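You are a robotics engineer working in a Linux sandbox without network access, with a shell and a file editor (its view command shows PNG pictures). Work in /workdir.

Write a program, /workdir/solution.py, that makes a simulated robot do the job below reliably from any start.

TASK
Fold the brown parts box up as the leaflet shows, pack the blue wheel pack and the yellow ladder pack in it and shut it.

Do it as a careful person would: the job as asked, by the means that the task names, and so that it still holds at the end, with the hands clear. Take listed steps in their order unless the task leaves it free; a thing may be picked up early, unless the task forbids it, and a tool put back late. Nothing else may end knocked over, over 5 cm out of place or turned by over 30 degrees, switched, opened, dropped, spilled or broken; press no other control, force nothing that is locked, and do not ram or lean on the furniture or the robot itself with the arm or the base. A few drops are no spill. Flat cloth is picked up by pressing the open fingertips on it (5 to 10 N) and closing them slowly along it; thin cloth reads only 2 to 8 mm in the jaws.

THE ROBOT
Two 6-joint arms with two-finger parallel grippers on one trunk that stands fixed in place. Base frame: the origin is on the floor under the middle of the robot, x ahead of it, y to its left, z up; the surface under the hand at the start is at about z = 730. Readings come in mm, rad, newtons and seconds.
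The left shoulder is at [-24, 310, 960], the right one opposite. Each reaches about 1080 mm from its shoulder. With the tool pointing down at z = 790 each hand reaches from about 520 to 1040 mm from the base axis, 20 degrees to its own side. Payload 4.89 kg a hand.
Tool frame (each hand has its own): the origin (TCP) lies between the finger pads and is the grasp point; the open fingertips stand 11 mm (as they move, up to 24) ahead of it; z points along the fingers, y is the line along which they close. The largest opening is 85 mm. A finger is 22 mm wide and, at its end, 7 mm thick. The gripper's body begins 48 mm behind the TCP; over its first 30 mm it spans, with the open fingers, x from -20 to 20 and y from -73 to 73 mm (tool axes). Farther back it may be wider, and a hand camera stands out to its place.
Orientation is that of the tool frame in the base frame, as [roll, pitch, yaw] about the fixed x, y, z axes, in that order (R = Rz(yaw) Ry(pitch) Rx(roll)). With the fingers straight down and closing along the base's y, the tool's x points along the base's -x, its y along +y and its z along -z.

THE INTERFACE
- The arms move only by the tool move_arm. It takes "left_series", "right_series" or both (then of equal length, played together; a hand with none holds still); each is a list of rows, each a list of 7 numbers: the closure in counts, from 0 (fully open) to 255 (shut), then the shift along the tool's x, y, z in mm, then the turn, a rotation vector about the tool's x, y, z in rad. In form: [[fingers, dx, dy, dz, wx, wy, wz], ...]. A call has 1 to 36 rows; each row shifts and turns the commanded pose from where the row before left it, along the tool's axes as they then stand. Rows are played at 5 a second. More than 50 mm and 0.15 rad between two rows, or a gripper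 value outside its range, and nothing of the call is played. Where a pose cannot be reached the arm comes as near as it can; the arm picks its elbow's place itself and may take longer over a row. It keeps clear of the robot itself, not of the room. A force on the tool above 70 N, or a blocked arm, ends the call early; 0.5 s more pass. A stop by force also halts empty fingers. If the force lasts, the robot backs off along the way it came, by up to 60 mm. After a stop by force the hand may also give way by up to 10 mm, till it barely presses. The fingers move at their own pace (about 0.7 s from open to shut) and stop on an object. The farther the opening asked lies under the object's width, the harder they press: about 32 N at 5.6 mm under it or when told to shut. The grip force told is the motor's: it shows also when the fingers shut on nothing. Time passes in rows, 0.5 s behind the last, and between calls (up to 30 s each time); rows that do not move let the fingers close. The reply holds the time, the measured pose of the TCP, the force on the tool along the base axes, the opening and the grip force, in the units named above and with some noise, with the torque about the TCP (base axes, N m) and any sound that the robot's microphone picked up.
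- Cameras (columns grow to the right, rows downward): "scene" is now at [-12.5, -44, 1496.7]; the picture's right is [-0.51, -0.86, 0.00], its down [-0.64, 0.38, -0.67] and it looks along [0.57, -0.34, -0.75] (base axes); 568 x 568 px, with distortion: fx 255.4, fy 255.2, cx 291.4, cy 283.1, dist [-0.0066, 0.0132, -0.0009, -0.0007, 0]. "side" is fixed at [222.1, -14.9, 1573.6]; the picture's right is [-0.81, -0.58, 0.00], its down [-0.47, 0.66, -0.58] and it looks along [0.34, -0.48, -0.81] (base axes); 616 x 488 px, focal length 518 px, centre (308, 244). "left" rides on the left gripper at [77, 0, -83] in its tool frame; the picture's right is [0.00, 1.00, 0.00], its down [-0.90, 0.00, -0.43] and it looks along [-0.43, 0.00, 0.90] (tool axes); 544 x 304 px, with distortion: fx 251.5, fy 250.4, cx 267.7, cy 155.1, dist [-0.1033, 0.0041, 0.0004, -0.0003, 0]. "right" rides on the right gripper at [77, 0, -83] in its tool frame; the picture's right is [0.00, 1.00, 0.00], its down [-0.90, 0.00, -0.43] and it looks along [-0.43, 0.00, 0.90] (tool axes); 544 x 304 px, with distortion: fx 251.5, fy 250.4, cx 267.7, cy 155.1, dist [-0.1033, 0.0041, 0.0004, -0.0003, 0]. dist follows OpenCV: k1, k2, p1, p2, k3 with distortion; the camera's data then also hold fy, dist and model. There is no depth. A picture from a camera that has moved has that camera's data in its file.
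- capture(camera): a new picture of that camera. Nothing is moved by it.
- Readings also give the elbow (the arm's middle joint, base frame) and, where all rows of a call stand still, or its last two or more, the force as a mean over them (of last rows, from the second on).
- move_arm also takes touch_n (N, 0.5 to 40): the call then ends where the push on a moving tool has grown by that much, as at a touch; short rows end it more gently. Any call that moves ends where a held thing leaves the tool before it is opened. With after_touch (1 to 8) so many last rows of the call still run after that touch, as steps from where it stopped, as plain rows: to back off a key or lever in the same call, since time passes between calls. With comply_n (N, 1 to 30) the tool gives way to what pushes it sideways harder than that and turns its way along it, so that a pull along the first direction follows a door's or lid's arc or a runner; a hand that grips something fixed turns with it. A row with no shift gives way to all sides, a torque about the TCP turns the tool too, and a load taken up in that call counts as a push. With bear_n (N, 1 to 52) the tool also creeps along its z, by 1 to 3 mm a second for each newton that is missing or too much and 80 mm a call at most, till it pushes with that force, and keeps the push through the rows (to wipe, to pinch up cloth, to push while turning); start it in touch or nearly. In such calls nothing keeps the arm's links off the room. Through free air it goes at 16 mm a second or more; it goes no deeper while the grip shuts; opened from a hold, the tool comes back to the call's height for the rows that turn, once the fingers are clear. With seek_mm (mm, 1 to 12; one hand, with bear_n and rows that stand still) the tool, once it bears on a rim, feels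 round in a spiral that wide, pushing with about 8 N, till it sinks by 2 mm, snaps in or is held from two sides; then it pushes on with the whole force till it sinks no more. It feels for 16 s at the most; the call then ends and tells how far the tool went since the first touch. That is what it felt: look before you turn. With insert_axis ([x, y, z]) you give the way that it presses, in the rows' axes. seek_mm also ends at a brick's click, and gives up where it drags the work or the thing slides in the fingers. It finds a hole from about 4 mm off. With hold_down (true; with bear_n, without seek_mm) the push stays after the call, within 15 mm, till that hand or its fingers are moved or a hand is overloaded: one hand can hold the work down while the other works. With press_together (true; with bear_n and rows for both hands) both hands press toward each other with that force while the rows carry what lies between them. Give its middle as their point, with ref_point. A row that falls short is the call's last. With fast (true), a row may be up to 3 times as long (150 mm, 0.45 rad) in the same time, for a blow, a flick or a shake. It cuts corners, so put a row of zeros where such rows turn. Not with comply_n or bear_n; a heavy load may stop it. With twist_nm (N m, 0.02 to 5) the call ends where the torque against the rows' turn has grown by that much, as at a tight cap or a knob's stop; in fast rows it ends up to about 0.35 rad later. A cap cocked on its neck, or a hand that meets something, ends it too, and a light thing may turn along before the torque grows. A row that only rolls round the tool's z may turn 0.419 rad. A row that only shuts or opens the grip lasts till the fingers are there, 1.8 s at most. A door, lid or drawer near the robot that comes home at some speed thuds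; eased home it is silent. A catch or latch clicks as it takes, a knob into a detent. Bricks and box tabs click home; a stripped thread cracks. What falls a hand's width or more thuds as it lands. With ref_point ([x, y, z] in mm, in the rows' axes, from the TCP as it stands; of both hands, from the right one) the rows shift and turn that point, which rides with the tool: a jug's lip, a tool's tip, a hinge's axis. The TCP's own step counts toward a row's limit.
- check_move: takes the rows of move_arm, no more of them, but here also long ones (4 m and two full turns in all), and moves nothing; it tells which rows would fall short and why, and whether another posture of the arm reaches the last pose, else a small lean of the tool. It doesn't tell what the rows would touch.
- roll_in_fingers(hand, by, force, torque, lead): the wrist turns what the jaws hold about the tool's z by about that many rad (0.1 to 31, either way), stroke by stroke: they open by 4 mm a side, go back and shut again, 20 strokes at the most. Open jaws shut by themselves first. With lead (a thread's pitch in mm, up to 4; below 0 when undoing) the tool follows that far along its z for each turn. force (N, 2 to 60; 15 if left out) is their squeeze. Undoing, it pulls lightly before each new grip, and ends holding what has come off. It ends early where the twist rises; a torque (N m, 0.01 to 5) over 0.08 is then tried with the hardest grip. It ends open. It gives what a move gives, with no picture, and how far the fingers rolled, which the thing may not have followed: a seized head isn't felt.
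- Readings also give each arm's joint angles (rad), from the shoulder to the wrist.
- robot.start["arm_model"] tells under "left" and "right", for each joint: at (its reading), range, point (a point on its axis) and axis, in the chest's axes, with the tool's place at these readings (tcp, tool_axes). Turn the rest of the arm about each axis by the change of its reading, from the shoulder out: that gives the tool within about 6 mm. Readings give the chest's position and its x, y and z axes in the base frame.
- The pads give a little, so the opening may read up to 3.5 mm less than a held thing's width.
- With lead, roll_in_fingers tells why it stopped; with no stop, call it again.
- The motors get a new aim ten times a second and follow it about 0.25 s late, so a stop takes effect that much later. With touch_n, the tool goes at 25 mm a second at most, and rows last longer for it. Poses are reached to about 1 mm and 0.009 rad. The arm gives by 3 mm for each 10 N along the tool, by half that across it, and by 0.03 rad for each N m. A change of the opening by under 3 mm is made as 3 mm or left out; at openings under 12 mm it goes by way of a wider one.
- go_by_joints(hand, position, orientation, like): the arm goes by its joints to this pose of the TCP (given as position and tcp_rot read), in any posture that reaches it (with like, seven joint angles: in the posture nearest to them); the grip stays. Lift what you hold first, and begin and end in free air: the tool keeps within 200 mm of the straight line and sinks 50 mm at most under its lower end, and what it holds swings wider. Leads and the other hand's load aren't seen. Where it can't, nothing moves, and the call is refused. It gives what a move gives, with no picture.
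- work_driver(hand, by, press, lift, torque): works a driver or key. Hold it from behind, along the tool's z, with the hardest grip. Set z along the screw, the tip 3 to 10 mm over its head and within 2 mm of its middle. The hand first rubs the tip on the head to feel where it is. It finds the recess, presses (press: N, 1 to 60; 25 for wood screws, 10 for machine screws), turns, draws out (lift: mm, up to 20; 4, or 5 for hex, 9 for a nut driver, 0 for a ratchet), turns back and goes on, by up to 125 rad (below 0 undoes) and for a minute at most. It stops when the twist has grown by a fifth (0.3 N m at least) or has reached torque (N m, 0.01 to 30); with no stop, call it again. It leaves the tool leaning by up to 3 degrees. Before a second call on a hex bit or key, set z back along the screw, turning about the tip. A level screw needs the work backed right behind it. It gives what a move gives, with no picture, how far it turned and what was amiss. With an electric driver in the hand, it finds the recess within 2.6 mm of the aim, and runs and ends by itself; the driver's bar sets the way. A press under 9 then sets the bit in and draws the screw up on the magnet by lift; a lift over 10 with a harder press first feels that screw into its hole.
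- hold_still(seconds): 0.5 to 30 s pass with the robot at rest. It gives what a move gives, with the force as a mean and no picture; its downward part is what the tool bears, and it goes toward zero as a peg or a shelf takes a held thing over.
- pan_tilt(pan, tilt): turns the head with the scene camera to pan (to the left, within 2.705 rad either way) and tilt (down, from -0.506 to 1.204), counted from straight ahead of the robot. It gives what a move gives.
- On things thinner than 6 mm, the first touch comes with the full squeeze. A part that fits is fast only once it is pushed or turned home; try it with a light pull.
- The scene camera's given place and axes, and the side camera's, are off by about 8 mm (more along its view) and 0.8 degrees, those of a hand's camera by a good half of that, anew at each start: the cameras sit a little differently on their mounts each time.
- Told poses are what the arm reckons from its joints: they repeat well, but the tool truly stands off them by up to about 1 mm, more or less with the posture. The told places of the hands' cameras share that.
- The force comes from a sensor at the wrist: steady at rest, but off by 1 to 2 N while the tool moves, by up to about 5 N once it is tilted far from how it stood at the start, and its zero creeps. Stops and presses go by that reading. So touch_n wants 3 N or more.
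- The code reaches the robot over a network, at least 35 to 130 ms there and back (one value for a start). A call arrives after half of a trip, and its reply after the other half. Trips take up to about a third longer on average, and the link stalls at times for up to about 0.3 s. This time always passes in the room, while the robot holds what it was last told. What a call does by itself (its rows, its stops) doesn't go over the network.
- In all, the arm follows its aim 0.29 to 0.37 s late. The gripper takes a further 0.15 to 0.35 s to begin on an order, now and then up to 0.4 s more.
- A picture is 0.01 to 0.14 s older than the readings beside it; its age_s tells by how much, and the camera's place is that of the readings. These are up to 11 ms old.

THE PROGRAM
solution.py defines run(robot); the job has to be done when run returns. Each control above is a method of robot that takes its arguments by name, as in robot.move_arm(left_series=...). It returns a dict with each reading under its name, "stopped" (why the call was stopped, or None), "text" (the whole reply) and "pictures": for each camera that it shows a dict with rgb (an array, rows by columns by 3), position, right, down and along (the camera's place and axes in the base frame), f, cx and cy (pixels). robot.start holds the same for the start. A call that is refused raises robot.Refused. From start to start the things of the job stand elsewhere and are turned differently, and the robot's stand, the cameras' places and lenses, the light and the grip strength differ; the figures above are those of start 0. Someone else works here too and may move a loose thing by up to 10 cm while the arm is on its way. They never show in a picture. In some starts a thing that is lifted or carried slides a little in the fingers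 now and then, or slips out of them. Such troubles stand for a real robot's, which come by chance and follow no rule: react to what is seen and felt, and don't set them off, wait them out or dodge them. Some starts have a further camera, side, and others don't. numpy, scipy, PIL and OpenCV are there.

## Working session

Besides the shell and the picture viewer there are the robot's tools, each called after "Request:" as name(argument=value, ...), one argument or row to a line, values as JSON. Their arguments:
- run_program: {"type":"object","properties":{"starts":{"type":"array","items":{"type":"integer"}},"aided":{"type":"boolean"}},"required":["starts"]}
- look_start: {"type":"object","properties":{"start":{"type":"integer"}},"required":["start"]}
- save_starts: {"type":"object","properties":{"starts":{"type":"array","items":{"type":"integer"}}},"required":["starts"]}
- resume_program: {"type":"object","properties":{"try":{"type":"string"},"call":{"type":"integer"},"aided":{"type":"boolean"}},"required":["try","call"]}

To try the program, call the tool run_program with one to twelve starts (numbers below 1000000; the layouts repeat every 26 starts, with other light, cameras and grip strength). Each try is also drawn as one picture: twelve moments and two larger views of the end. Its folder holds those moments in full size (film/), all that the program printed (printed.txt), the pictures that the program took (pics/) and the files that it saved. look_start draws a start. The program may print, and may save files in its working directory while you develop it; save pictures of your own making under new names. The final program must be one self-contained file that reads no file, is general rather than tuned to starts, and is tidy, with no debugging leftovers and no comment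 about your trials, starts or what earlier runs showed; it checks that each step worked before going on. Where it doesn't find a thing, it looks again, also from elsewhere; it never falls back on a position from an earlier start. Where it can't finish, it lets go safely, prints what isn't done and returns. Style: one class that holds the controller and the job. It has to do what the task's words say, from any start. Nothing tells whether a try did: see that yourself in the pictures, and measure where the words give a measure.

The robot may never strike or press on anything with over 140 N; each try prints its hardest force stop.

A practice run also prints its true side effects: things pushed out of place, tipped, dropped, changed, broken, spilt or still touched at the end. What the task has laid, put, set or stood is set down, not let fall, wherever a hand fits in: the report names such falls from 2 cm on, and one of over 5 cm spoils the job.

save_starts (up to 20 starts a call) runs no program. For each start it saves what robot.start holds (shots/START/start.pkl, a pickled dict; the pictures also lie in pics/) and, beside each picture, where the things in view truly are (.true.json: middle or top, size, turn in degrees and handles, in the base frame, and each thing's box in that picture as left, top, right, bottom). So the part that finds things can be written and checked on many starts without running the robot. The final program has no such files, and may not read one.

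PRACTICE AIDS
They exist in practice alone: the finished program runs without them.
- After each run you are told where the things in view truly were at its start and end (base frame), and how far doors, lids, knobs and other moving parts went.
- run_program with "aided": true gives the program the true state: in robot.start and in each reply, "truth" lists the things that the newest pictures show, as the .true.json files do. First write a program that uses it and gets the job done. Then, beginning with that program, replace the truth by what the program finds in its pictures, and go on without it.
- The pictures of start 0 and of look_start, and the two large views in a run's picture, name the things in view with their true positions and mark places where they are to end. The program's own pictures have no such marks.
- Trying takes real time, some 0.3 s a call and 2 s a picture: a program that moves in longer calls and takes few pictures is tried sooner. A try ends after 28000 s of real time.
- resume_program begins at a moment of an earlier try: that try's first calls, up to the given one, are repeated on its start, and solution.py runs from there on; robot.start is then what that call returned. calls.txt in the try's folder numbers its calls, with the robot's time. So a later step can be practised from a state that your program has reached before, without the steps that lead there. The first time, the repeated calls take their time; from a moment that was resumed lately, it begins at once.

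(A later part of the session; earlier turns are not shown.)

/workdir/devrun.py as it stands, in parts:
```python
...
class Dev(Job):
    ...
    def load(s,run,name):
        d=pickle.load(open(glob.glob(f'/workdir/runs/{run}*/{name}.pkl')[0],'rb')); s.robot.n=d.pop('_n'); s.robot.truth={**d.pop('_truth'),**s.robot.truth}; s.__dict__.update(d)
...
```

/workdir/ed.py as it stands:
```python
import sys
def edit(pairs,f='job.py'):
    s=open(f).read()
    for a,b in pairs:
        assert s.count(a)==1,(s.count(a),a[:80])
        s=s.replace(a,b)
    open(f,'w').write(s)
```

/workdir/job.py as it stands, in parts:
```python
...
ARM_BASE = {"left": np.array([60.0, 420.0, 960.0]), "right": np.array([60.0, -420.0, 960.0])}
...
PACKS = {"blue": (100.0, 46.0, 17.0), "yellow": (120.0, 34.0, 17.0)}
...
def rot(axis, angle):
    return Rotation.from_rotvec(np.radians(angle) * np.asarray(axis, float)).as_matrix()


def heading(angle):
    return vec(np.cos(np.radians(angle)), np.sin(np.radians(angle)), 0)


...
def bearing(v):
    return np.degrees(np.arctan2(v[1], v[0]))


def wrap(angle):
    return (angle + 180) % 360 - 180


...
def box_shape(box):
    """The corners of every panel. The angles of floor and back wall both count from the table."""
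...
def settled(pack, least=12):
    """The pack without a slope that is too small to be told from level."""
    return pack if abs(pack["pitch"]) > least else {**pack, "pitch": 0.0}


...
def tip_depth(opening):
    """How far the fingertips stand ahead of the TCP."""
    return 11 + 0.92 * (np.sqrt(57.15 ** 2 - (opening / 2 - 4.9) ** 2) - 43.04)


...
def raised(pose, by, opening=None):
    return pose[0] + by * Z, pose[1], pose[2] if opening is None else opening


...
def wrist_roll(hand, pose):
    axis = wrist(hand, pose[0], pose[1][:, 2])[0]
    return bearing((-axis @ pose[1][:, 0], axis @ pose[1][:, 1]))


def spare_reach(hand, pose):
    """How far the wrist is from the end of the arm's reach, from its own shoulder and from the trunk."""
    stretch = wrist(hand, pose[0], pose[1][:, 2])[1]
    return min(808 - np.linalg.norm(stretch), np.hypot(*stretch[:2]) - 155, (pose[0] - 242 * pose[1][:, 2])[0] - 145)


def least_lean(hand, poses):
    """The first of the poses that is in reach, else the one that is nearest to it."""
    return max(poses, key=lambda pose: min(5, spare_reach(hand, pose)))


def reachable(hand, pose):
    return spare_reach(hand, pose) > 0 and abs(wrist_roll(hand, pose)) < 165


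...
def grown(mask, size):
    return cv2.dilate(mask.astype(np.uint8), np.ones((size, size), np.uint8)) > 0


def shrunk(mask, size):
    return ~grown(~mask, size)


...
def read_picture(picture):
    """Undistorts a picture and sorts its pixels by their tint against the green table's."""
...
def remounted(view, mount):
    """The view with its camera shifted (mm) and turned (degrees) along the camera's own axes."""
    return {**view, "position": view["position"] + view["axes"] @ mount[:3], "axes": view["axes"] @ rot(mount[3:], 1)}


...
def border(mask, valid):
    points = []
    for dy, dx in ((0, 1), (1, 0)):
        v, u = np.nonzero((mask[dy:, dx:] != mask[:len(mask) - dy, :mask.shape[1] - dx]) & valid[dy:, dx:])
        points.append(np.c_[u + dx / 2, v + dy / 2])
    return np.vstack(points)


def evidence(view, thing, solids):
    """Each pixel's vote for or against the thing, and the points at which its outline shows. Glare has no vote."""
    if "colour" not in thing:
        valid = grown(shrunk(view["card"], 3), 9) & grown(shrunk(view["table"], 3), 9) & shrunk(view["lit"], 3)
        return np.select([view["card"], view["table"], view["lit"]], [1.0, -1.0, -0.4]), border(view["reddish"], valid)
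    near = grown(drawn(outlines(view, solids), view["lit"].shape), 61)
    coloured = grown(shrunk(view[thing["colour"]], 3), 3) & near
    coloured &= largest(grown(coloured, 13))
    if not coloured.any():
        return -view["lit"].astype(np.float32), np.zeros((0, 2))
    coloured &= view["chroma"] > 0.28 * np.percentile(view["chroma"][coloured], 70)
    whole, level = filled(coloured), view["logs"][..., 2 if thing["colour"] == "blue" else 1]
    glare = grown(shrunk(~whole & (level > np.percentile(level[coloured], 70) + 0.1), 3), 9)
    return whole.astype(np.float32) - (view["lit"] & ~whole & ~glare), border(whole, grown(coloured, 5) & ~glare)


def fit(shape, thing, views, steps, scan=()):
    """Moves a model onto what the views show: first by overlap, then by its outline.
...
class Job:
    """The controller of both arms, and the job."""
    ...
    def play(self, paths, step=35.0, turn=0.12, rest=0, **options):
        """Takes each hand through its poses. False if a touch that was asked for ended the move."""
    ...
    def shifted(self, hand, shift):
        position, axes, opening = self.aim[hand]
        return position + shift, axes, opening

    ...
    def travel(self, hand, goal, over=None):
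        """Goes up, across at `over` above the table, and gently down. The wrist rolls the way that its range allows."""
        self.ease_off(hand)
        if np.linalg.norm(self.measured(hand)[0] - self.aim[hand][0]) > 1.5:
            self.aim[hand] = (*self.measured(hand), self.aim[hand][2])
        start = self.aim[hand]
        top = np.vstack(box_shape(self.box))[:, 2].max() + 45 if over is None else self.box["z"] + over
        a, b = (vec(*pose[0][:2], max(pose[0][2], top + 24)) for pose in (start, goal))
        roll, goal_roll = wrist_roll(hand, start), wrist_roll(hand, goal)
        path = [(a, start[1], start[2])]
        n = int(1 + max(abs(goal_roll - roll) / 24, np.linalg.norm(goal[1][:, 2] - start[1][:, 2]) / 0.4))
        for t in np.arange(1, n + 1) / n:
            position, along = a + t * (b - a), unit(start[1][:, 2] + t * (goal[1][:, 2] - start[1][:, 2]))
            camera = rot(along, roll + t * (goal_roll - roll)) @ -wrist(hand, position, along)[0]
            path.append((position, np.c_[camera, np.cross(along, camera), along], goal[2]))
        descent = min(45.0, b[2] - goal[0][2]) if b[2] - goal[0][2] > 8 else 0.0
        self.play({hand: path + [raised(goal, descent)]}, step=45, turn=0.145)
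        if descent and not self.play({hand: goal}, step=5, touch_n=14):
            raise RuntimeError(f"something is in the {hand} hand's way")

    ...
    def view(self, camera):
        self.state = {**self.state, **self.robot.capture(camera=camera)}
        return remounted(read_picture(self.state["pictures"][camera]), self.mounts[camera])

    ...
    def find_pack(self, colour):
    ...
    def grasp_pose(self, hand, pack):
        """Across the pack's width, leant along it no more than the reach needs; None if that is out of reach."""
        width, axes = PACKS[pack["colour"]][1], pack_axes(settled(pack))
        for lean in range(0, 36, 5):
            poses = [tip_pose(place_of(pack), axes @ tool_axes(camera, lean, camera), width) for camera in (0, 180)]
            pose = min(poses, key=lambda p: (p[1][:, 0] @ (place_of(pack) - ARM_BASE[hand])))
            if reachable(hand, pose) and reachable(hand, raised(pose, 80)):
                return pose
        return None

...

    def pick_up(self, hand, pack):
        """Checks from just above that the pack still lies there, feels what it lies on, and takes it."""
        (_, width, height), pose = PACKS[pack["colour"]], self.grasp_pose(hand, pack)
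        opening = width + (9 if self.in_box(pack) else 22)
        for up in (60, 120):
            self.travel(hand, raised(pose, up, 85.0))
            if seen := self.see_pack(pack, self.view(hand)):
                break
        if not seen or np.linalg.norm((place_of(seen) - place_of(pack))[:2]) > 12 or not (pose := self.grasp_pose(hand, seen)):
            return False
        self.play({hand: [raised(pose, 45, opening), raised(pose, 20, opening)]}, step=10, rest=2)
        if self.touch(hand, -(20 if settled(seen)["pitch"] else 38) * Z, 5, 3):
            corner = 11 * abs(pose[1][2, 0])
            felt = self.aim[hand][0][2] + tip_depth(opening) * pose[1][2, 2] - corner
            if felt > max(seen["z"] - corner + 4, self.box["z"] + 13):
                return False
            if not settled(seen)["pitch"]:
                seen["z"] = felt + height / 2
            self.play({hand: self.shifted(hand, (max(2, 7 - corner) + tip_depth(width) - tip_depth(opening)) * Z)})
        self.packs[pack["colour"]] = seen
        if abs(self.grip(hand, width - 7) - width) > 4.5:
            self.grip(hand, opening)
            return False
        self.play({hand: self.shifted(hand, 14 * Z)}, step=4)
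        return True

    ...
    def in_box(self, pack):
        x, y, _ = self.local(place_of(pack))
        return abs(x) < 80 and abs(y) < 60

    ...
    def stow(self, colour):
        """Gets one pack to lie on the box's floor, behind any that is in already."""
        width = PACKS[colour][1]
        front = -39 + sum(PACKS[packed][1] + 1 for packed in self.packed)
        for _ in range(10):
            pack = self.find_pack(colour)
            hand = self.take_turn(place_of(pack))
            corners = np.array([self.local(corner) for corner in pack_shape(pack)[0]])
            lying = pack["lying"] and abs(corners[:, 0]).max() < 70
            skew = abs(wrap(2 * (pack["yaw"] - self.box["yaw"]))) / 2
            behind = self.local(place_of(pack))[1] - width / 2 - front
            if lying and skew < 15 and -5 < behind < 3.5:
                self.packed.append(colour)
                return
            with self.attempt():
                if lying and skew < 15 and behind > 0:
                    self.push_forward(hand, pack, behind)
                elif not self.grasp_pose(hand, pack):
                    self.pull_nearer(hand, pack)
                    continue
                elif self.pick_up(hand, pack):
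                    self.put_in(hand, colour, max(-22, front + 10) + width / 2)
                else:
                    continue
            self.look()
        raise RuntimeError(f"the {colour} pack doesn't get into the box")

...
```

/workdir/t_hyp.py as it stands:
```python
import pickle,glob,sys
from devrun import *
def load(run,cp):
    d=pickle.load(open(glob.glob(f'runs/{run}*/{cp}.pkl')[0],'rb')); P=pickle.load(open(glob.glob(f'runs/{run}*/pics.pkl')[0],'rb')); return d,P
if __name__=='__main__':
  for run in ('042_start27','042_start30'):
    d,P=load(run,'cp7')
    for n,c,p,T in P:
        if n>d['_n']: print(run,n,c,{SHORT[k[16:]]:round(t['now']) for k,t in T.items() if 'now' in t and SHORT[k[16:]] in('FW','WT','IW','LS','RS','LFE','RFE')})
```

Request:
run_program(
  starts=[38,40,41,42,46,70],
  aided=true,
)

```text
start 38: the program ran to its end; ended at 847 s after 362 calls; force stops 0; side effects: none; picture: runs/061_start38/film.png
truly, at the start (base frame, mm): brown parts box middle [576.0, -307.0, 731.0], turned -78.0 degrees; blue wheel pack middle [517.0, -711.0, 747.0], turned -170.0 degrees; brown parts box inside top [578.0, -307.0, 733.0], turned -78.0 degrees; yellow ladder pack middle [502.0, -623.0, 747.0], turned -170.0 degrees; brown parts box left front ear middle [472.0, -224.0, 731.0], turned to -0.0 degrees (shut 90.0, open 0.0); brown parts box left side middle [555.0, -206.0, 731.0], turned to 0.0 degrees (shut 90.0, open 0.0); brown parts box left back ear middle [636.0, -189.0, 731.0], turned to 0.0 degrees (shut 90.0, open 0.0); brown parts box right front ear middle [514.0, -425.0, 731.0], turned to -0.0 degrees (shut 90.0, open 0.0); brown parts box inner wall middle [447.0, -334.0, 731.0], turned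 to 0.0 degrees (shut 90.0, open 0.0); brown parts box front wall middle [495.0, -324.0, 731.0], turned to -0.0 degrees (shut 90.0, open 0.0); brown parts box wall top middle [471.0, -329.0, 731.0], turned to -0.0 degrees (shut 90.0, open 0.0); brown parts box left lid wing middle [718.0, -182.0, 731.0], turned to 0.0 degrees (shut 90.0, open 0.0); brown parts box back wall middle [658.0, -290.0, 731.0], turned to -0.0 degrees (shut 90.0, open 0.0); brown parts box right side middle [598.0, -408.0, 731.0], turned to 0.0 degrees (shut 90.0, open 0.0); spares project board middle [510.0, -667.0, 734.0], turned -170.0 degrees; brown parts box lid middle [734.0, -274.0, 731.0], turned to -0.0 degrees (shut 90.0, open 0.0)
truly, at the end (base frame, mm): brown parts box middle [525.0, -56.0, 731.0], turned -89.0 degrees; blue wheel pack middle [545.0, -56.0, 741.0], turned -89.0 degrees; brown parts box inside top [527.0, -56.0, 733.0], turned -89.0 degrees; yellow ladder pack middle [497.0, -59.0, 741.0], turned -88.0 degrees; brown parts box right lid wing middle [532.0, -133.0, 755.0], turned to 89.7 degrees (shut 90.0, open 0.0); brown parts box left lid wing middle [529.0, 21.0, 755.0], turned to 89.6 degrees (shut 90.0, open 0.0); brown parts box right side middle [527.0, -138.0, 753.0], turned to 89.9 degrees (shut 90.0, open 0.0); brown parts box left side middle [524.0, 25.0, 753.0], turned to 89.8 degrees (shut 90.0, open 0.0); brown parts box right back ear middle [585.0, -112.0, 753.0], turned to 89.4 degrees (shut 90.0, open 0.0); brown parts box left back ear middle [583.0, 2.0, 753.0], turned to 89.4 degrees (shut 90.0, open 0.0); brown parts box lid middle [532.0, -56.0, 771.0], turned to 96.1 degrees (shut 90.0, open 0.0); brown parts box right front ear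 middle [468.0, -111.0, 753.0], turned to 89.5 degrees (shut 90.0, open 0.0); brown parts box left front ear middle [466.0, -3.0, 753.0], turned to 89.5 degrees (shut 90.0, open 0.0); brown parts box wall top middle [467.0, -57.0, 775.0], turned to 81.9 degrees (shut 90.0, open 0.0); brown parts box back wall middle [588.0, -55.0, 753.0], turned to 87.3 degrees (shut 90.0, open 0.0); brown parts box inner wall middle [471.0, -57.0, 754.0], turned to 97.0 degrees (shut 90.0, open 0.0)
truly, parts that move: brown parts box left front ear turns from 90 (shut) to 0 (open) degrees: -0 at the start, -77.9 to 145.6 on the way, 89.5 at the end; brown parts box left side turns from 90 (shut) to 0 (open) degrees: 0 at the start, 0 to 160.7 on the way, 89.8 at the end; brown parts box left back ear turns from 90 (shut) to 0 (open) degrees: 0 at the start, -77.9 to 163.2 on the way, 89.4 at the end; brown parts box right front ear turns from 90 (shut) to 0 (open) degrees: -0 at the start, -78.9 to 142.2 on the way, 89.5 at the end; brown parts box inner wall turns from 90 (shut) to 0 (open) degrees: 0 at the start, 0 to 109.9 on the way, 97 at the end; brown parts box front wall turns from 90 (shut) to 0 (open) degrees: -0 at the start, -0 to 91.4 on the way, 89.4 at the end; brown parts box wall top turns from 90 (shut) to 0 (open) degrees: -0 at the start, -0 to 97 on the way, 81.9 at the end; brown parts box left lid wing turns from 90 (shut) to 0 (open) degrees: 0 at the start, 0 to 171.3 on the way, 89.6 at the end

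start 40: the program ran to its end; ended at 829 s after 361 calls; force stops 0; side effects: none; picture: runs/061_start40/film.png
truly, at the start (base frame, mm): brown parts box middle [718.0, 73.0, 731.0], turned -114.0 degrees; blue wheel pack middle [993.0, -233.0, 747.0], turned -82.0 degrees; brown parts box inside top [720.0, 72.0, 733.0], turned -114.0 degrees; yellow ladder pack middle [904.0, -245.0, 747.0], turned -82.0 degrees; brown parts box left front ear middle [683.0, 202.0, 731.0], turned to -0.0 degrees (shut 90.0, open 0.0); brown parts box left side middle [760.0, 167.0, 731.0], turned to 0.0 degrees (shut 90.0, open 0.0); brown parts box inner wall middle [597.0, 127.0, 731.0], turned to 0.0 degrees (shut 90.0, open 0.0); brown parts box wall top middle [620.0, 117.0, 731.0], turned to -0.0 degrees (shut 90.0, open 0.0); brown parts box front wall middle [642.0, 107.0, 731.0], turned to -0.0 degrees (shut 90.0, open 0.0); brown parts box left back ear middle [836.0, 133.0, 731.0], turned to 0.0 degrees (shut 90.0, open 0.0); parts box leaflet middle [998.0, 304.0, 863.0], turned -42.0 degrees; brown parts box right side middle [676.0, -21.0, 731.0], turned to 0.0 degrees (shut 90.0, open 0.0); brown parts box right back ear middle [751.0, -55.0, 731.0], turned to 0.0 degrees (shut 90.0, open 0.0); brown parts box right front ear middle [598.0, 14.0, 731.0], turned to -0.0 degrees (shut 90.0, open 0.0); brown parts box back wall middle [794.0, 39.0, 731.0], turned to -0.0 degrees (shut 90.0, open 0.0); brown parts box right lid wing middle [830.0, -79.0, 731.0], turned to 0.0 degrees (shut 90.0, open 0.0)
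truly, at the end (base frame, mm): brown parts box middle [602.0, 94.0, 731.0], turned -80.0 degrees; blue wheel pack middle [994.0, -232.0, 747.0], turned -82.0 degrees; brown parts box inside top [604.0, 94.0, 733.0], turned -80.0 degrees; yellow ladder pack middle [934.0, -235.0, 747.0], turned -84.0 degrees; spares project board middle [948.0, -239.0, 734.0], turned -82.0 degrees; brown parts box right lid wing middle [749.0, 41.0, 803.0], turned to 90.7 degrees (shut 90.0, open 0.0); brown parts box right back ear middle [671.0, 47.0, 753.0], turned to 85.2 degrees (shut 90.0, open 0.0); brown parts box lid flap middle [789.0, 125.0, 839.0], turned to 55.6 degrees (shut 90.0, open 0.0); brown parts box lid middle [743.0, 117.0, 789.0], turned to -0.1 degrees (shut 90.0, open 0.0); brown parts box right side middle [616.0, 13.0, 753.0], turned to 90.0 degrees (shut 90.0, open 0.0); brown parts box left side middle [589.0, 174.0, 753.0], turned to 89.2 degrees (shut 90.0, open 0.0); brown parts box back wall middle [681.0, 107.0, 744.0], turned to 35.3 degrees (shut 90.0, open 0.0); brown parts box left lid wing middle [724.0, 192.0, 803.0], turned to 90.7 degrees (shut 90.0, open 0.0); brown parts box left front ear middle [536.0, 138.0, 753.0], turned to 89.5 degrees (shut 90.0, open 0.0)
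truly, parts that move: brown parts box left front ear turns from 90 (shut) to 0 (open) degrees: -0 at the start, -77.6 to 145 on the way, 89.5 at the end; brown parts box left side turns from 90 (shut) to 0 (open) degrees: 0 at the start, 0 to 160.6 on the way, 89.2 at the end; brown parts box inner wall turns from 90 (shut) to 0 (open) degrees: 0 at the start, 0 to 110.7 on the way, 97.7 at the end; brown parts box wall top turns from 90 (shut) to 0 (open) degrees: -0 at the start, -0 to 97.5 on the way, 81.3 at the end; brown parts box front wall turns from 90 (shut) to 0 (open) degrees: -0 at the start, -0 to 90.7 on the way, 89.4 at the end; brown parts box left back ear turns from 90 (shut) to 0 (open) degrees: 0 at the start, -77.5 to 162.3 on the way, 84 at the end; brown parts box right side turns from 90 (shut) to 0 (open) degrees: 0 at the start, 0 to 160.8 on the way, 90 at the end; brown parts box right back ear turns from 90 (shut) to 0 (open) degrees: 0 at the start, -78.2 to 157.2 on the way, 85.2 at the end

start 41: the program ran to its end; ended at 900 s after 369 calls; force stops 0; side effects: none; picture: runs/061_start41/film.png
truly, at the start (base frame, mm): brown parts box middle [668.0, 24.0, 731.0], turned 21.0 degrees; blue wheel pack middle [946.0, -229.0, 747.0], turned 155.0 degrees; brown parts box inside top [668.0, 25.0, 733.0], turned 21.0 degrees; yellow ladder pack middle [984.0, -147.0, 747.0], turned 155.0 degrees; brown parts box lid middle [610.0, 174.0, 731.0], turned to -0.0 degrees (shut 90.0, open 0.0); brown parts box left lid wing middle [522.0, 143.0, 731.0], turned to 0.0 degrees (shut 90.0, open 0.0); brown parts box back wall middle [638.0, 101.0, 731.0], turned to -0.0 degrees (shut 90.0, open 0.0); brown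 parts box lid flap middle [583.0, 242.0, 731.0], turned to 0.0 degrees (shut 90.0, open 0.0); brown parts box left back ear middle [542.0, 63.0, 731.0], turned to 0.0 degrees (shut 90.0, open 0.0); brown parts box right lid wing middle [695.0, 210.0, 731.0], turned to 0.0 degrees (shut 90.0, open 0.0); brown parts box right back ear middle [734.0, 138.0, 731.0], turned to 0.0 degrees (shut 90.0, open 0.0); brown parts box left side middle [572.0, -14.0, 731.0], turned to 0.0 degrees (shut 90.0, open 0.0); brown parts box right side middle [764.0, 61.0, 731.0], turned to 0.0 degrees (shut 90.0, open 0.0); brown parts box front wall middle [698.0, -54.0, 731.0], turned to -0.0 degrees (shut 90.0, open 0.0); brown parts box left front ear middle [603.0, -93.0, 731.0], turned to -0.0 degrees (shut 90.0, open 0.0); brown parts box inner wall middle [716.0, -100.0, 731.0], turned to 0.0 degrees (shut 90.0, open 0.0)
truly, at the end (base frame, mm): brown parts box middle [554.0, 137.0, 731.0], turned -75.0 degrees; blue wheel pack middle [539.0, 133.0, 741.0], turned -75.0 degrees; brown parts box inside top [555.0, 138.0, 733.0], turned -75.0 degrees; yellow ladder pack middle [579.0, 141.0, 741.0], turned -76.0 degrees; brown parts box right lid wing middle [579.0, 64.0, 756.0], turned to 89.4 degrees (shut 90.0, open 0.0); brown parts box left lid wing middle [539.0, 213.0, 756.0], turned to 90.1 degrees (shut 90.0, open 0.0); brown parts box right side middle [575.0, 59.0, 753.0], turned to 90.0 degrees (shut 90.0, open 0.0); brown parts box left side middle [532.0, 216.0, 753.0], turned to 89.6 degrees (shut 90.0, open 0.0); brown parts box right back ear middle [625.0, 98.0, 753.0], turned to 89.4 degrees (shut 90.0, open 0.0); brown parts box left back ear middle [595.0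, 208.0, 753.0], turned to 89.4 degrees (shut 90.0, open 0.0); brown parts box lid middle [560.0, 139.0, 772.0], turned to 95.4 degrees (shut 90.0, open 0.0); brown parts box left front ear middle [483.0, 175.0, 753.0], turned to 89.5 degrees (shut 90.0, open 0.0); brown parts box right front ear middle [511.0, 70.0, 753.0], turned to 89.5 degrees (shut 90.0, open 0.0); brown parts box wall top middle [497.0, 122.0, 775.0], turned to 81.7 degrees (shut 90.0, open 0.0); brown parts box back wall middle [614.0, 154.0, 753.0], turned to 87.2 degrees (shut 90.0, open 0.0); brown parts box inner wall middle [501.0, 123.0, 754.0], turned to 97.3 degrees (shut 90.0, open 0.0)
truly, parts that move: brown parts box lid turns from 90 (shut) to 0 (open) degrees: -0 at the start, -0.1 to 95.4 on the way, 95.4 at the end; brown parts box left lid wing turns from 90 (shut) to 0 (open) degrees: 0 at the start, 0 to 172 on the way, 90.1 at the end; brown parts box back wall turns from 90 (shut) to 0 (open) degrees: -0 at the start, -0.8 to 90.6 on the way, 87.2 at the end; brown parts box lid flap turns from 90 (shut) to 0 (open) degrees: 0 at the start, 0 to 109.3 on the way, 84.2 at the end; brown parts box left back ear turns from 90 (shut) to 0 (open) degrees: 0 at the start, -78.4 to 160 on the way, 89.4 at the end; brown parts box right lid wing turns from 90 (shut) to 0 (open) degrees: 0 at the start, 0 to 171 on the way, 89.4 at the end; brown parts box right back ear turns from 90 (shut) to 0 (open) degrees: 0 at the start, -78 to 158.1 on the way, 89.4 at the end; brown parts box left side turns from 90 (shut) to 0 (open) degrees: 0 at the start, 0 to 160.8 on the way, 89.6 at the end

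start 42: the program ran to its end; ended at 894 s after 375 calls; force stops 0; side effects: none; picture: runs/061_start42/film.png
truly, at the start (base frame, mm): brown parts box middle [724.0, 64.0, 731.0], turned 36.0 degrees; blue wheel pack middle [1008.0, -125.0, 747.0], turned -71.0 degrees; brown parts box inside top [723.0, 65.0, 733.0], turned 36.0 degrees; yellow ladder pack middle [923.0, -154.0, 747.0], turned -71.0 degrees; brown parts box left lid wing middle [553.0, 142.0, 731.0], turned to 0.0 degrees (shut 90.0, open 0.0); brown parts box lid middle [629.0, 194.0, 731.0], turned to -0.0 degrees (shut 90.0, open 0.0); brown parts box lid flap middle [586.0, 254.0, 731.0], turned to 0.0 degrees (shut 90.0, open 0.0); brown parts box back wall middle [675.0, 131.0, 731.0], turned to -0.0 degrees (shut 90.0, open 0.0); brown parts box left back ear middle [592.0, 70.0, 731.0], turned to 0.0 degrees (shut 90.0, open 0.0); brown parts box right lid wing middle [702.0, 251.0, 731.0], turned to 0.0 degrees (shut 90.0, open 0.0); brown parts box right back ear middle [759.0, 192.0, 731.0], turned to 0.0 degrees (shut 90.0, open 0.0); brown parts box left side middle [641.0, 3.0, 731.0], turned to 0.0 degrees (shut 90.0, open 0.0); brown parts box left front ear middle [691.0, -66.0, 731.0], turned to -0.0 degrees (shut 90.0, open 0.0); brown parts box right side middle [808.0, 125.0, 731.0], turned to 0.0 degrees (shut 90.0, open 0.0); brown parts box front wall middle [773.0, -3.0, 731.0], turned to -0.0 degrees (shut 90.0, open 0.0); brown parts box wall top middle [788.0, -23.0, 731.0], turned to -0.0 degrees (shut 90.0, open 0.0)
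truly, at the end (base frame, mm): brown parts box middle [613.0, 123.0, 731.0], turned -89.0 degrees; blue wheel pack middle [630.0, 123.0, 741.0], turned 90.0 degrees; brown parts box inside top [615.0, 123.0, 733.0], turned -89.0 degrees; yellow ladder pack middle [585.0, 121.0, 741.0], turned 88.0 degrees; brown parts box right lid wing middle [619.0, 46.0, 757.0], turned to 89.8 degrees (shut 90.0, open 0.0); brown parts box left lid wing middle [617.0, 200.0, 757.0], turned to 90.5 degrees (shut 90.0, open 0.0); brown parts box right side middle [614.0, 41.0, 753.0], turned to 89.8 degrees (shut 90.0, open 0.0); brown parts box left side middle [612.0, 204.0, 753.0], turned to 90.9 degrees (shut 90.0, open 0.0); brown parts box right back ear middle [672.0, 67.0, 753.0], turned to 89.3 degrees (shut 90.0, open 0.0); brown parts box left back ear middle [671.0, 181.0, 753.0], turned to 89.4 degrees (shut 90.0, open 0.0); brown parts box lid middle [620.0, 123.0, 773.0], turned to 94.4 degrees (shut 90.0, open 0.0); brown parts box right front ear middle [555.0, 68.0, 753.0], turned to 89.5 degrees (shut 90.0, open 0.0); brown parts box left front ear middle [554.0, 176.0, 753.0], turned to 89.6 degrees (shut 90.0, open 0.0); brown parts box wall top middle [555.0, 122.0, 775.0], turned to 82.1 degrees (shut 90.0, open 0.0); brown parts box back wall middle [676.0, 124.0, 753.0], turned to 87.2 degrees (shut 90.0, open 0.0); brown parts box lid flap middle [563.0, 122.0, 754.0], turned to 85.1 degrees (shut 90.0, open 0.0)
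truly, parts that move: brown parts box left lid wing turns from 90 (shut) to 0 (open) degrees: 0 at the start, 0 to 172 on the way, 90.5 at the end; brown parts box lid turns from 90 (shut) to 0 (open) degrees: -0 at the start, -0.1 to 94.4 on the way, 94.4 at the end; brown parts box lid flap turns from 90 (shut) to 0 (open) degrees: 0 at the start, 0 to 110.8 on the way, 85.1 at the end; brown parts box back wall turns from 90 (shut) to 0 (open) degrees: -0 at the start, -0.8 to 90.6 on the way, 87.2 at the end; brown parts box left back ear turns from 90 (shut) to 0 (open) degrees: 0 at the start, -78.6 to 158.1 on the way, 89.4 at the end; brown parts box right lid wing turns from 90 (shut) to 0 (open) degrees: 0 at the start, 0 to 172 on the way, 89.8 at the end; brown parts box right back ear turns from 90 (shut) to 0 (open) degrees: 0 at the start, -77.1 to 163.3 on the way, 89.3 at the end; brown parts box left side turns from 90 (shut) to 0 (open) degrees: 0 at the start, 0 to 160.9 on the way, 90.9 at the end

start 46: the program ran to its end; ended at 880 s after 363 calls; force stops 0; side effects: none; picture: runs/061_start46/film.png
truly, at the start (base frame, mm): brown parts box middle [480.0, -260.0, 731.0], turned -62.0 degrees; blue wheel pack middle [621.0, -649.0, 747.0], turned -108.0 degrees; brown parts box inside top [481.0, -259.0, 733.0], turned -62.0 degrees; yellow ladder pack middle [536.0, -620.0, 747.0], turned -108.0 degrees; brown parts box left lid wing middle [582.0, -102.0, 731.0], turned to 0.0 degrees (shut 90.0, open 0.0); brown parts box lid flap middle [688.0, -151.0, 731.0], turned to 0.0 degrees (shut 90.0, open 0.0); brown parts box left back ear middle [505.0, -131.0, 731.0], turned to 0.0 degrees (shut 90.0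, open 0.0); brown parts box lid middle [622.0, -185.0, 731.0], turned to -0.0 degrees (shut 90.0, open 0.0); brown parts box right front ear middle [452.0, -391.0, 731.0], turned to -0.0 degrees (shut 90.0, open 0.0); brown parts box back wall middle [553.0, -221.0, 731.0], turned to -0.0 degrees (shut 90.0, open 0.0); spares project board middle [578.0, -634.0, 734.0], turned -108.0 degrees; brown parts box left side middle [432.0, -169.0, 731.0], turned to 0.0 degrees (shut 90.0, open 0.0); brown parts box right lid wing middle [668.0, -266.0, 731.0], turned to 0.0 degrees (shut 90.0, open 0.0); brown parts box inner wall middle [362.0, -322.0, 731.0], turned to 0.0 degrees (shut 90.0, open 0.0); brown parts box right side middle [528.0, -351.0, 731.0], turned to 0.0 degrees (shut 90.0, open 0.0); brown parts box wall top middle [384.0, -310.0, 731.0], turned to -0.0 degrees (shut 90.0, open 0.0)
truly, at the end (base frame, mm): brown parts box middle [515.0, -64.0, 731.0], turned -89.0 degrees; blue wheel pack middle [537.0, -64.0, 741.0], turned 91.0 degrees; brown parts box inside top [517.0, -64.0, 733.0], turned -89.0 degrees; yellow ladder pack middle [487.0, -65.0, 741.0], turned 94.0 degrees; brown parts box left lid wing middle [520.0, 13.0, 755.0], turned to 90.9 degrees (shut 90.0, open 0.0); brown parts box right lid wing middle [522.0, -140.0, 755.0], turned to 89.9 degrees (shut 90.0, open 0.0); brown parts box left side middle [514.0, 18.0, 753.0], turned to 89.8 degrees (shut 90.0, open 0.0); brown parts box right side middle [516.0, -145.0, 753.0], turned to 89.9 degrees (shut 90.0, open 0.0); brown parts box left back ear middle [573.0, -6.0, 753.0], turned to 89.3 degrees (shut 90.0, open 0.0); brown parts box right back ear middle [575.0, -120.0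, 753.0], turned to 89.4 degrees (shut 90.0, open 0.0); brown parts box lid middle [523.0, -63.0, 771.0], turned to 96.0 degrees (shut 90.0, open 0.0); brown parts box left front ear middle [456.0, -10.0, 753.0], turned to 89.5 degrees (shut 90.0, open 0.0); brown parts box right front ear middle [458.0, -119.0, 753.0], turned to 89.5 degrees (shut 90.0, open 0.0); brown parts box wall top middle [457.0, -64.0, 775.0], turned to 81.7 degrees (shut 90.0, open 0.0); brown parts box back wall middle [578.0, -63.0, 753.0], turned to 87.3 degrees (shut 90.0, open 0.0); brown parts box inner wall middle [461.0, -64.0, 754.0], turned to 97.3 degrees (shut 90.0, open 0.0)
truly, parts that move: brown parts box left lid wing turns from 90 (shut) to 0 (open) degrees: 0 at the start, 0 to 172 on the way, 90.9 at the end; brown parts box lid flap turns from 90 (shut) to 0 (open) degrees: 0 at the start, 0 to 107.5 on the way, 83.5 at the end; brown parts box left back ear turns from 90 (shut) to 0 (open) degrees: 0 at the start, -78.6 to 160.6 on the way, 89.3 at the end; brown parts box lid turns from 90 (shut) to 0 (open) degrees: -0 at the start, -0.2 to 96 on the way, 96 at the end; brown parts box right front ear turns from 90 (shut) to 0 (open) degrees: -0 at the start, -78 to 146 on the way, 89.5 at the end; brown parts box back wall turns from 90 (shut) to 0 (open) degrees: -0 at the start, -0.9 to 90.7 on the way, 87.3 at the end; brown parts box left side turns from 90 (shut) to 0 (open) degrees: 0 at the start, 0 to 160.9 on the way, 89.8 at the end; brown parts box right lid wing turns from 90 (shut) to 0 (open) degrees: 0 at the start, 0 to 172 on the way, 89.9 at the end

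start 70: the program ran to its end; ended at 980 s after 418 calls; force stops 0; side effects: none; picture: runs/061_start70/film.png
truly, at the start (base frame, mm): brown parts box middle [638.0, 221.0, 731.0], turned 27.0 degrees; blue wheel pack middle [839.0, -114.0, 747.0], turned 144.0 degrees; brown parts box inside top [637.0, 223.0, 733.0], turned 27.0 degrees; yellow ladder pack middle [892.0, -41.0, 747.0], turned 144.0 degrees; brown parts box right back ear middle [693.0, 342.0, 731.0], turned to 0.0 degrees (shut 90.0, open 0.0); brown parts box back wall middle [601.0, 296.0, 731.0], turned to -0.0 degrees (shut 90.0, open 0.0); brown parts box right lid wing middle [647.0, 410.0, 731.0], turned to 0.0 degrees (shut 90.0, open 0.0); brown parts box right side middle [730.0, 268.0, 731.0], turned to 0.0 degrees (shut 90.0, open 0.0); brown parts box lid middle [565.0, 365.0, 731.0], turned to -0.0 degrees (shut 90.0, open 0.0); brown parts box left back ear middle [509.0, 249.0, 731.0], turned to 0.0 degrees (shut 90.0, open 0.0); brown parts box lid flap middle [532.0, 431.0, 731.0], turned to 0.0 degrees (shut 90.0, open 0.0); brown parts box left lid wing middle [481.0, 326.0, 731.0], turned to 0.0 degrees (shut 90.0, open 0.0); brown parts box right front ear middle [769.0, 192.0, 731.0], turned to -0.0 degrees (shut 90.0, open 0.0); brown parts box front wall middle [676.0, 147.0, 731.0], turned to -0.0 degrees (shut 90.0, open 0.0); brown parts box left side middle [546.0, 175.0, 731.0], turned to 0.0 degrees (shut 90.0, open 0.0); brown parts box wall top middle [687.0, 125.0, 731.0], turned to -0.0 degrees (shut 90.0, open 0.0)
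truly, at the end (base frame, mm): brown parts box middle [605.0, 176.0, 731.0], turned -85.0 degrees; blue wheel pack middle [588.0, 168.0, 741.0], turned -86.0 degrees; brown parts box inside top [607.0, 176.0, 733.0], turned -85.0 degrees; yellow ladder pack middle [893.0, -41.0, 747.0], turned 144.0 degrees; brown parts box right lid wing middle [747.0, 110.0, 804.0], turned to 90.3 degrees (shut 90.0, open 0.0); brown parts box left lid wing middle [735.0, 263.0, 804.0], turned to 91.3 degrees (shut 90.0, open 0.0); brown parts box right side middle [612.0, 94.0, 753.0], turned to 89.7 degrees (shut 90.0, open 0.0); brown parts box left side middle [599.0, 257.0, 753.0], turned to 90.3 degrees (shut 90.0, open 0.0); brown parts box right back ear middle [670.0, 123.0, 753.0], turned to 85.2 degrees (shut 90.0, open 0.0); brown parts box left back ear middle [661.0, 237.0, 753.0], turned to 85.5 degrees (shut 90.0, open 0.0); brown parts box lid flap middle [793.0, 191.0, 839.0], turned to 55.5 degrees (shut 90.0, open 0.0); brown parts box lid middle [748.0, 187.0, 789.0], turned to -0.3 degrees (shut 90.0, open 0.0); brown parts box right front ear middle [551.0, 117.0, 753.0], turned to 89.5 degrees (shut 90.0, open 0.0); brown parts box left front ear middle [543.0, 225.0, 753.0], turned to 89.6 degrees (shut 90.0, open 0.0); brown parts box wall top middle [547.0, 171.0, 775.0], turned to 81.0 degrees (shut 90.0, open 0.0); brown parts box back wall middle [684.0, 182.0, 744.0], turned to 35.6 degrees (shut 90.0, open 0.0)
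truly, parts that move: brown parts box right back ear turns from 90 (shut) to 0 (open) degrees: 0 at the start, -76.7 to 164.1 on the way, 85.2 at the end; brown parts box back wall turns from 90 (shut) to 0 (open) degrees: -0 at the start, -0.9 to 90.6 on the way, 35.6 at the end; brown parts box right lid wing turns from 90 (shut) to 0 (open) degrees: 0 at the start, 0 to 170.8 on the way, 90.3 at the end; brown parts box right side turns from 90 (shut) to 0 (open) degrees: 0 at the start, 0 to 160.3 on the way, 89.7 at the end; brown parts box lid turns from 90 (shut) to 0 (open) degrees: -0 at the start, -0.3 to 1.3 on the way, -0.3 at the end; brown parts box left back ear turns from 90 (shut) to 0 (open) degrees: 0 at the start, -78.9 to 160.8 on the way, 85.5 at the end; brown parts box lid flap turns from 90 (shut) to 0 (open) degrees: 0 at the start, 0 to 108.9 on the way, 55.5 at the end; brown parts box left lid wing turns from 90 (shut) to 0 (open) degrees: 0 at the start, 0 to 172 on the way, 91.3 at the end
```

```bash
cd /workdir; python3 summ.py 061 | cut -c1-420
```

```text
## 061_start38
  blanks 5 worst [2.8, 1.5, 0.8] 520 -50 -88 0:6 cal(-1.8,-1.5,0.4,0.2) 2:55 3:73 4:91 5:105 6:119 FW=27/26 7:130 FW=89/90 8:159 click 9:163 10:178 11:192 12:205 13:240 BW=35/36 14:252 y y y y y b b b b b 15:338 BW=85/87 LID=98/96 16:362 END FW=89 BW=87 LID=96 FL=83
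## 061_start40
   STOPPED the yellow pack doesn't get into the box
  blanks 4 worst [1.7, 1.4, 0.7] 590 90 -84 0:6 cal(-1.1,-0.9,0.5,0.5) 2:47 3:65 4:83 5:97 6:111 FW=20/19 7:122 FW=90/90 8:151 click 9:155 10:170 11:184 12:197 13:232 BW=35/35 14:244 y y y y y y y y y y y y y y y y y y y y END FW=89 BW=35 LID=-0 FL=56
## 061_start41
   271 t686 measure True err(10.1,2.0,0.6,0.2) seen 364 clash 0.006
  blanks 5 worst [10.1, 3.5, 0.8] 550 140 -75 0:6 cal(0.1,0.6,0.6,0.3) 2:57 3:75 4:93 5:107 6:121 FW=24/24 7:132 FW=90/90 8:161 click 9:165 10:180 11:194 12:207 13:242 BW=36/36 14:254 b b b b b b b y y y y y 15:345 BW=86/87 LID=94/95 16:369 END LID=95 BW=87 FL=84 FW=89
## 061_start42
  blanks 5 worst [1.7, 3.3, 0.8] 610 130 -86 0:6 cal(0.9,-2.6,0.5,0.1) 2:57 3:75 4:93 5:107 6:121 FW=16/15 7:132 FW=90/90 8:161 click 9:165 10:180 11:194 12:207 13:242 BW=34/36 LID=3/-0 14:254 y y y y y b b b b b b 15:351 BW=86/87 LID=94/94 16:375 END LID=94 FL=85 BW=87 FW=89
## 061_start46
  blanks 5 worst [1.5, 1.3, 0.6] 510 -60 -89 0:6 cal(1.5,-1.3,0.9,0.6) 2:55 3:73 4:91 5:105 6:119 FW=24/23 7:130 FW=91/90 8:159 click 9:163 10:178 11:192 12:205 13:240 BW=36/36 LID=0/-0 14:252 y y y y y(5,9) b b b b b 15:339 BW=86/87 LID=96/96 16:363 END FL=84 LID=96 BW=87 FW=89
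## 061_start70
     ! 304 t744 travel:477 pick_up:1030  ['right hand out of reach, approached as far as the arm can: row 10 (row 10: joint 3 at its end (1 is at the shoulder); sh']
   Interrupted: the right hand can't reach
     ! 306 t747 let_go:497 attempt:506  ['right hand out of reach, approached as far as the arm can: row 4 (row 4: joint 3 at its end (1 is at the shoulder); shor']
   STOPPED the yellow pack doesn't get into the box
  blanks 5 worst [2.8, 2.4, 0.9] 600 170 -84 0:6 cal(0.3,-1.9,0.4,-0.7) 2:57 3:75 4:93 5:107 6:121 FW=26/26 7:132 FW=90/89 8:161 click 9:165 10:180 11:194 12:207 13:242 BW=34/36 LID=2/-0 14:254 b b b(18,11) b b y(5,-8) y(2,-10) y y(2,-9) y(5,-8) y(6,-9) y y(5,-8) y(5,-8) y(4,-8) END BW=36 LID=-0 FL=56 FW=89
```

```bash
cd /workdir; awk '/== 14/{f=1} f' runs/061_start40/log.txt | head -9 | cut -c1-170; echo; awk '/== 14/{f=1} f' runs/061_start70/log.txt | sed -n '4,17p' | cut -c1-260; echo;  awk '/== 14/{f=1} f' runs/061_start41/log.txt | sed -n '4,12p' | cut -c1-170; python3 - <<'EOF'
from job import *
j=Job.__new__(Job)
for x,y,yaw in ((904,-245,-82),(892,-41,144)):
    p={'colour':'yellow','x':x,'y':y,'z':747.5,'yaw':yaw,'pitch':0}
    g=j.grasp_pose('right',p); print(g and (g[1][:,2].round(2),[round(spare_reach('right',raised(g,u))) for u in (0,60,80,120)]))
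EOF
```

```text
244 t601 == 14 stand the box up
248 t610 pack yellow ok seen 335 clash 0.04 pitch -0 err[ 1.1  0.8 -3. ] 0.5 tilt0 at[386. 240.  17.]
252 t618 pack yellow ok seen 394 clash 0.04 pitch 3 err[0.4 0.8 0.1] 0.5 tilt0 at[386. 240.  17.]
258 t630 pack yellow ok seen 343 clash 0.03 pitch 1 err[ 1.1  1.4 -1.8] -0.0 tilt0 at[382. 270.  17.]
262 t637 pack yellow ok seen 365 clash 0.04 pitch 2 err[ 0.5  1.6 -0. ] 0.2 tilt0 at[382. 270.  17.]
270 t653 pack yellow ok seen 344 clash 0.04 pitch -1 err[ 1.9  1.  -2.8] 0.5 tilt0 at[382. 270.  17.]
274 t661 pack yellow ok seen 369 clash 0.04 pitch 3 err[ 1.   1.6 -0.1] 0.1 tilt0 at[382. 270.  17.]
282 t676 pack yellow ok seen 345 clash 0.04 pitch -1 err[ 2.1  1.3 -3.3] 0.4 tilt0 at[382. 270.  17.]
286 t684 pack yellow ok seen 375 clash 0.04 pitch 3 err[ 0.7  1.7 -0.1] 0.2 tilt0 at[382. 270.  17.]

271 t678 pack blue ok seen 232 clash 0.03 pitch 18 err[-0.1 -2.9 10.8] -0.7 tilt0 at[ 1. -0. 55.]
271 t678 measure True err(2.8,-0.7,0.4,-0.7) seen 611 clash 0.006
279 t693 look err(1.0,-1.3,0.4,-0.7) seen 1376 clash 0.004
283 t702 pack blue ok seen 422 clash 0.03 pitch -3 err[-0.1 -1.1 -3.1] 0.2 tilt0 at[ 6.  1. 11.]
293 t723 look err(1.5,-1.2,0.4,-0.6) seen 1377 clash 0.004
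297 t732 pack blue ok seen 436 clash 0.03 pitch -1 err[-0.5 -0.8 -0.9] 0.0 tilt0 at[  5. -16.  11.]
302 t739 pack yellow ok seen 372 clash 0.05 pitch 5 err[ 2.1  1.2 -8.2] -2.2 tilt0 at[237. 272.  17.]
  ! 304 t744 travel:477 pick_up:1030  ['right hand out of reach, approached as far as the arm can: row 10 (row 10: joint 3 at its end (1 is at the shoulder); sh']
Interrupted: the right hand can't reach
  ! 306 t747 let_go:497 attempt:506  ['right hand out of reach, approached as far as the arm can: row 4 (row 4: joint 3 at its end (1 is at the shoulder); shor']
310 t755 look err(1.3,-1.3,0.4,-0.7) seen 1388 clash 0.004
314 t764 pack yellow ok seen 339 clash 0.04 pitch 2 err[ 3.9  0.8 -9.9] -1.3 tilt0 at[236. 272.  17.]
  ! 316 t768 travel:477 pick_up:1030  ['right hand out of reach, approached as far as the arm can: row 10 (row 10: joint 3 at its end (1 is at the shoulder); sh']
Interrupted: the right hand can't reach

271 t686 pack blue ok seen 445 clash 0.01 pitch 1 err[ 1.   1.5 -1.1] 0.1 tilt0 at[ 0.  1. 49.]
271 t686 measure True err(10.1,2.0,0.6,0.2) seen 364 clash 0.006
273 t688 pack blue ok seen 510 clash 0.01 pitch 1 err[ 0.4  1.1 -2. ] -0.2 tilt0 at[ 1.  0. 67.]
273 t688 measure True err(-1.0,1.4,0.6,0.5) seen 595 clash 0.001
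275 t689 pack blue ok seen 503 clash 0.01 pitch 1 err[ 1.1  1.3 -1.6] 0.3 tilt0 at[ 1. -0. 66.]
275 t689 measure True err(-1.1,1.6,0.6,0.4) seen 438 clash 0.001
283 t705 look err(-0.7,1.4,0.6,0.4) seen 1554 clash 0.007
287 t713 pack blue ok seen 441 clash 0.03 pitch -3 err[ 2.2  1.  -2.6] 1.0 tilt0 at[ 0. -0. 11.]
297 t734 look err(-0.8,1.4,0.6,0.5) seen 1479 clash 0.006
(array([ 0.,  0., -1.]), [55, 48, 45, 37])
(array([ 0.07, -0.05, -1.  ]), [13, 8, 5, -2])
```

```bash
cd /workdir; grep -m1 -o "short.*" runs/061_start70/log.txt | cut -c1-100; cp job.py job_old.py; python3 - <<'EOF'
from ed import edit
edit([("""        return np.select([view["card"], view["table"], view["lit"]], [1.0, -1.0, -0.4]), border(view["reddish"], valid)
""","""        kinds = [grown(shrunk(view["blue"] | view["yellow"], 5), 13), view["card"], view["table"], view["lit"]]
        return np.select(kinds, [0.0, 1.0, -1.0, -0.4]), border(view["reddish"], valid & ~kinds[0])
"""),
("""            if reachable(hand, pose) and reachable(hand, raised(pose, 80)):""","""            if all(reachable(hand, raised(pose, up)) for up in (0, 130)):"""),
("""    return spare_reach(hand, pose) > 0 and""","""    return spare_reach(hand, pose) > 5 and"""),
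("""        roll, goal_roll = wrist_roll(hand, start), wrist_roll(hand, goal)
""","""        b = least_lean(hand, [(b + back * heading(bearing(ARM_BASE[hand] - b)), *goal[1:]) for back in range(0, 41, 5)])[0]
        roll, goal_roll = wrist_roll(hand, start), wrist_roll(hand, goal)
"""),
("""    def pick_up(self, hand, pack):
        \"\"\"Checks from just above that the pack still lies there, feels what it lies on, and takes it.\"\"\"
        (_, width, height), pose = PACKS[pack["colour"]], self.grasp_pose(hand, pack)
        opening = width + (9 if self.in_box(pack) else 22)
""","""    def pick_up(self, hand, pack, slack):
        \"\"\"Checks from just above that the pack still lies there, feels how deep the fingers can go, and takes it.\"\"\"
        (_, width, height), pose = PACKS[pack["colour"]], self.grasp_pose(hand, pack)
        opening = width + slack
"""),
("""            if felt > max(seen["z"] - corner + 4, self.box["z"] + 13):
                return False
            if not settled(seen)["pitch"]:
                seen["z"] = felt + height / 2
            self.play({hand: self.shifted(hand, (max(2, 7 - corner) + tip_depth(width) - tip_depth(opening)) * Z)})
""","""            at_foot = felt < self.box["z"] + 13
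            if not at_foot and felt > seen["z"] - corner + 4:
                return False
            if at_foot and not settled(seen)["pitch"]:
                seen["z"] = felt + height / 2
            up = max(2, 7 - corner) if at_foot else 0.5
            self.play({hand: self.shifted(hand, (up + tip_depth(width) - tip_depth(opening)) * Z)})
"""),
("""        for _ in range(10):
            pack = self.find_pack(colour)""","""        for slack in (12, 8, 20) * 4:
            pack = self.find_pack(colour)"""),
("self.pick_up(hand, pack):","self.pick_up(hand, pack, slack):")],'job.py')
EOF
sed -i 's/least_lean/first_in_reach/g' job.py; grep -n "first_in_reach" job.py | cut -c1-60
cat > t_meas.py <<'EOF'
import pickle,glob,sys,numpy as np
from multiprocessing import Pool
import job as N, job_old as O
def one(d):
    out=[]
    try: P=pickle.load(open(d+'/pics.pkl','rb')); c=pickle.load(open(d+'/cp14.pkl','rb'))
    except Exception: return out
    L={int(l.split()[0]) for l in open(d+'/log.txt') if ' measure ' in l}
    for n,cam,p,T in P:
        if n in L and n>c['_n']:
            b=T['brown parts box']; r=[]
            for M in (O,N):
                v=M.remounted(M.read_picture(p),c['mounts'][cam]); f=M.fit(M.box_shape,c['box'],[v],M.BOX_STEPS)
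                e=M.rot(M.Z,-f['yaw'])@(M.box_shape(f)[0].mean(0)-b['centre']); r.append([e[0],e[1],M.wrap(f['yaw']-b['yaw']),f['seen'],f['clash']])
            out.append((d[-11:],n,np.array(r)))
    return out
if __name__=='__main__':
    np.set_printoptions(precision=2,suppress=True,linewidth=200)
    R=sum(Pool(2).map(one,sorted(glob.glob('runs/0[5-9]*_start*'))),[]); A=np.array([r[2] for r in R]); print(len(A))
    for i in (0,1): print('rms',np.sqrt((A[:,i,:3]**2).mean(0)),'max',abs(A[:,i,:3]).max(0),'minseen',np.sort(A[:,i,3])[:4],'clash',np.sort(A[:,i,4])[-3:])
EOF
python3 t_meas.py
```

```text
193:def first_in_reach(hand, poses):
470:        b = first_in_reach(hand, [(b + back * heading(be
547:        self.travel(hand, first_in_reach(hand, [view_pos
1018:        hook = first_in_reach(hand, [tip_pose(spot, too
27
rms [2.46 1.5  0.44] max [10.14  3.51  1.24] minseen [364. 375. 390. 450.] clash [0.01 0.01 0.01]
rms [2.43 1.5  0.44] max [10.14  3.51  1.24] minseen [364. 372. 390. 426.] clash [0.01 0.01 0.01]
```

```bash
cd /workdir; python3 t_show.py 061_start41 cp14 271 273 2>&1 | tail -3
```

```text
(no output)
```

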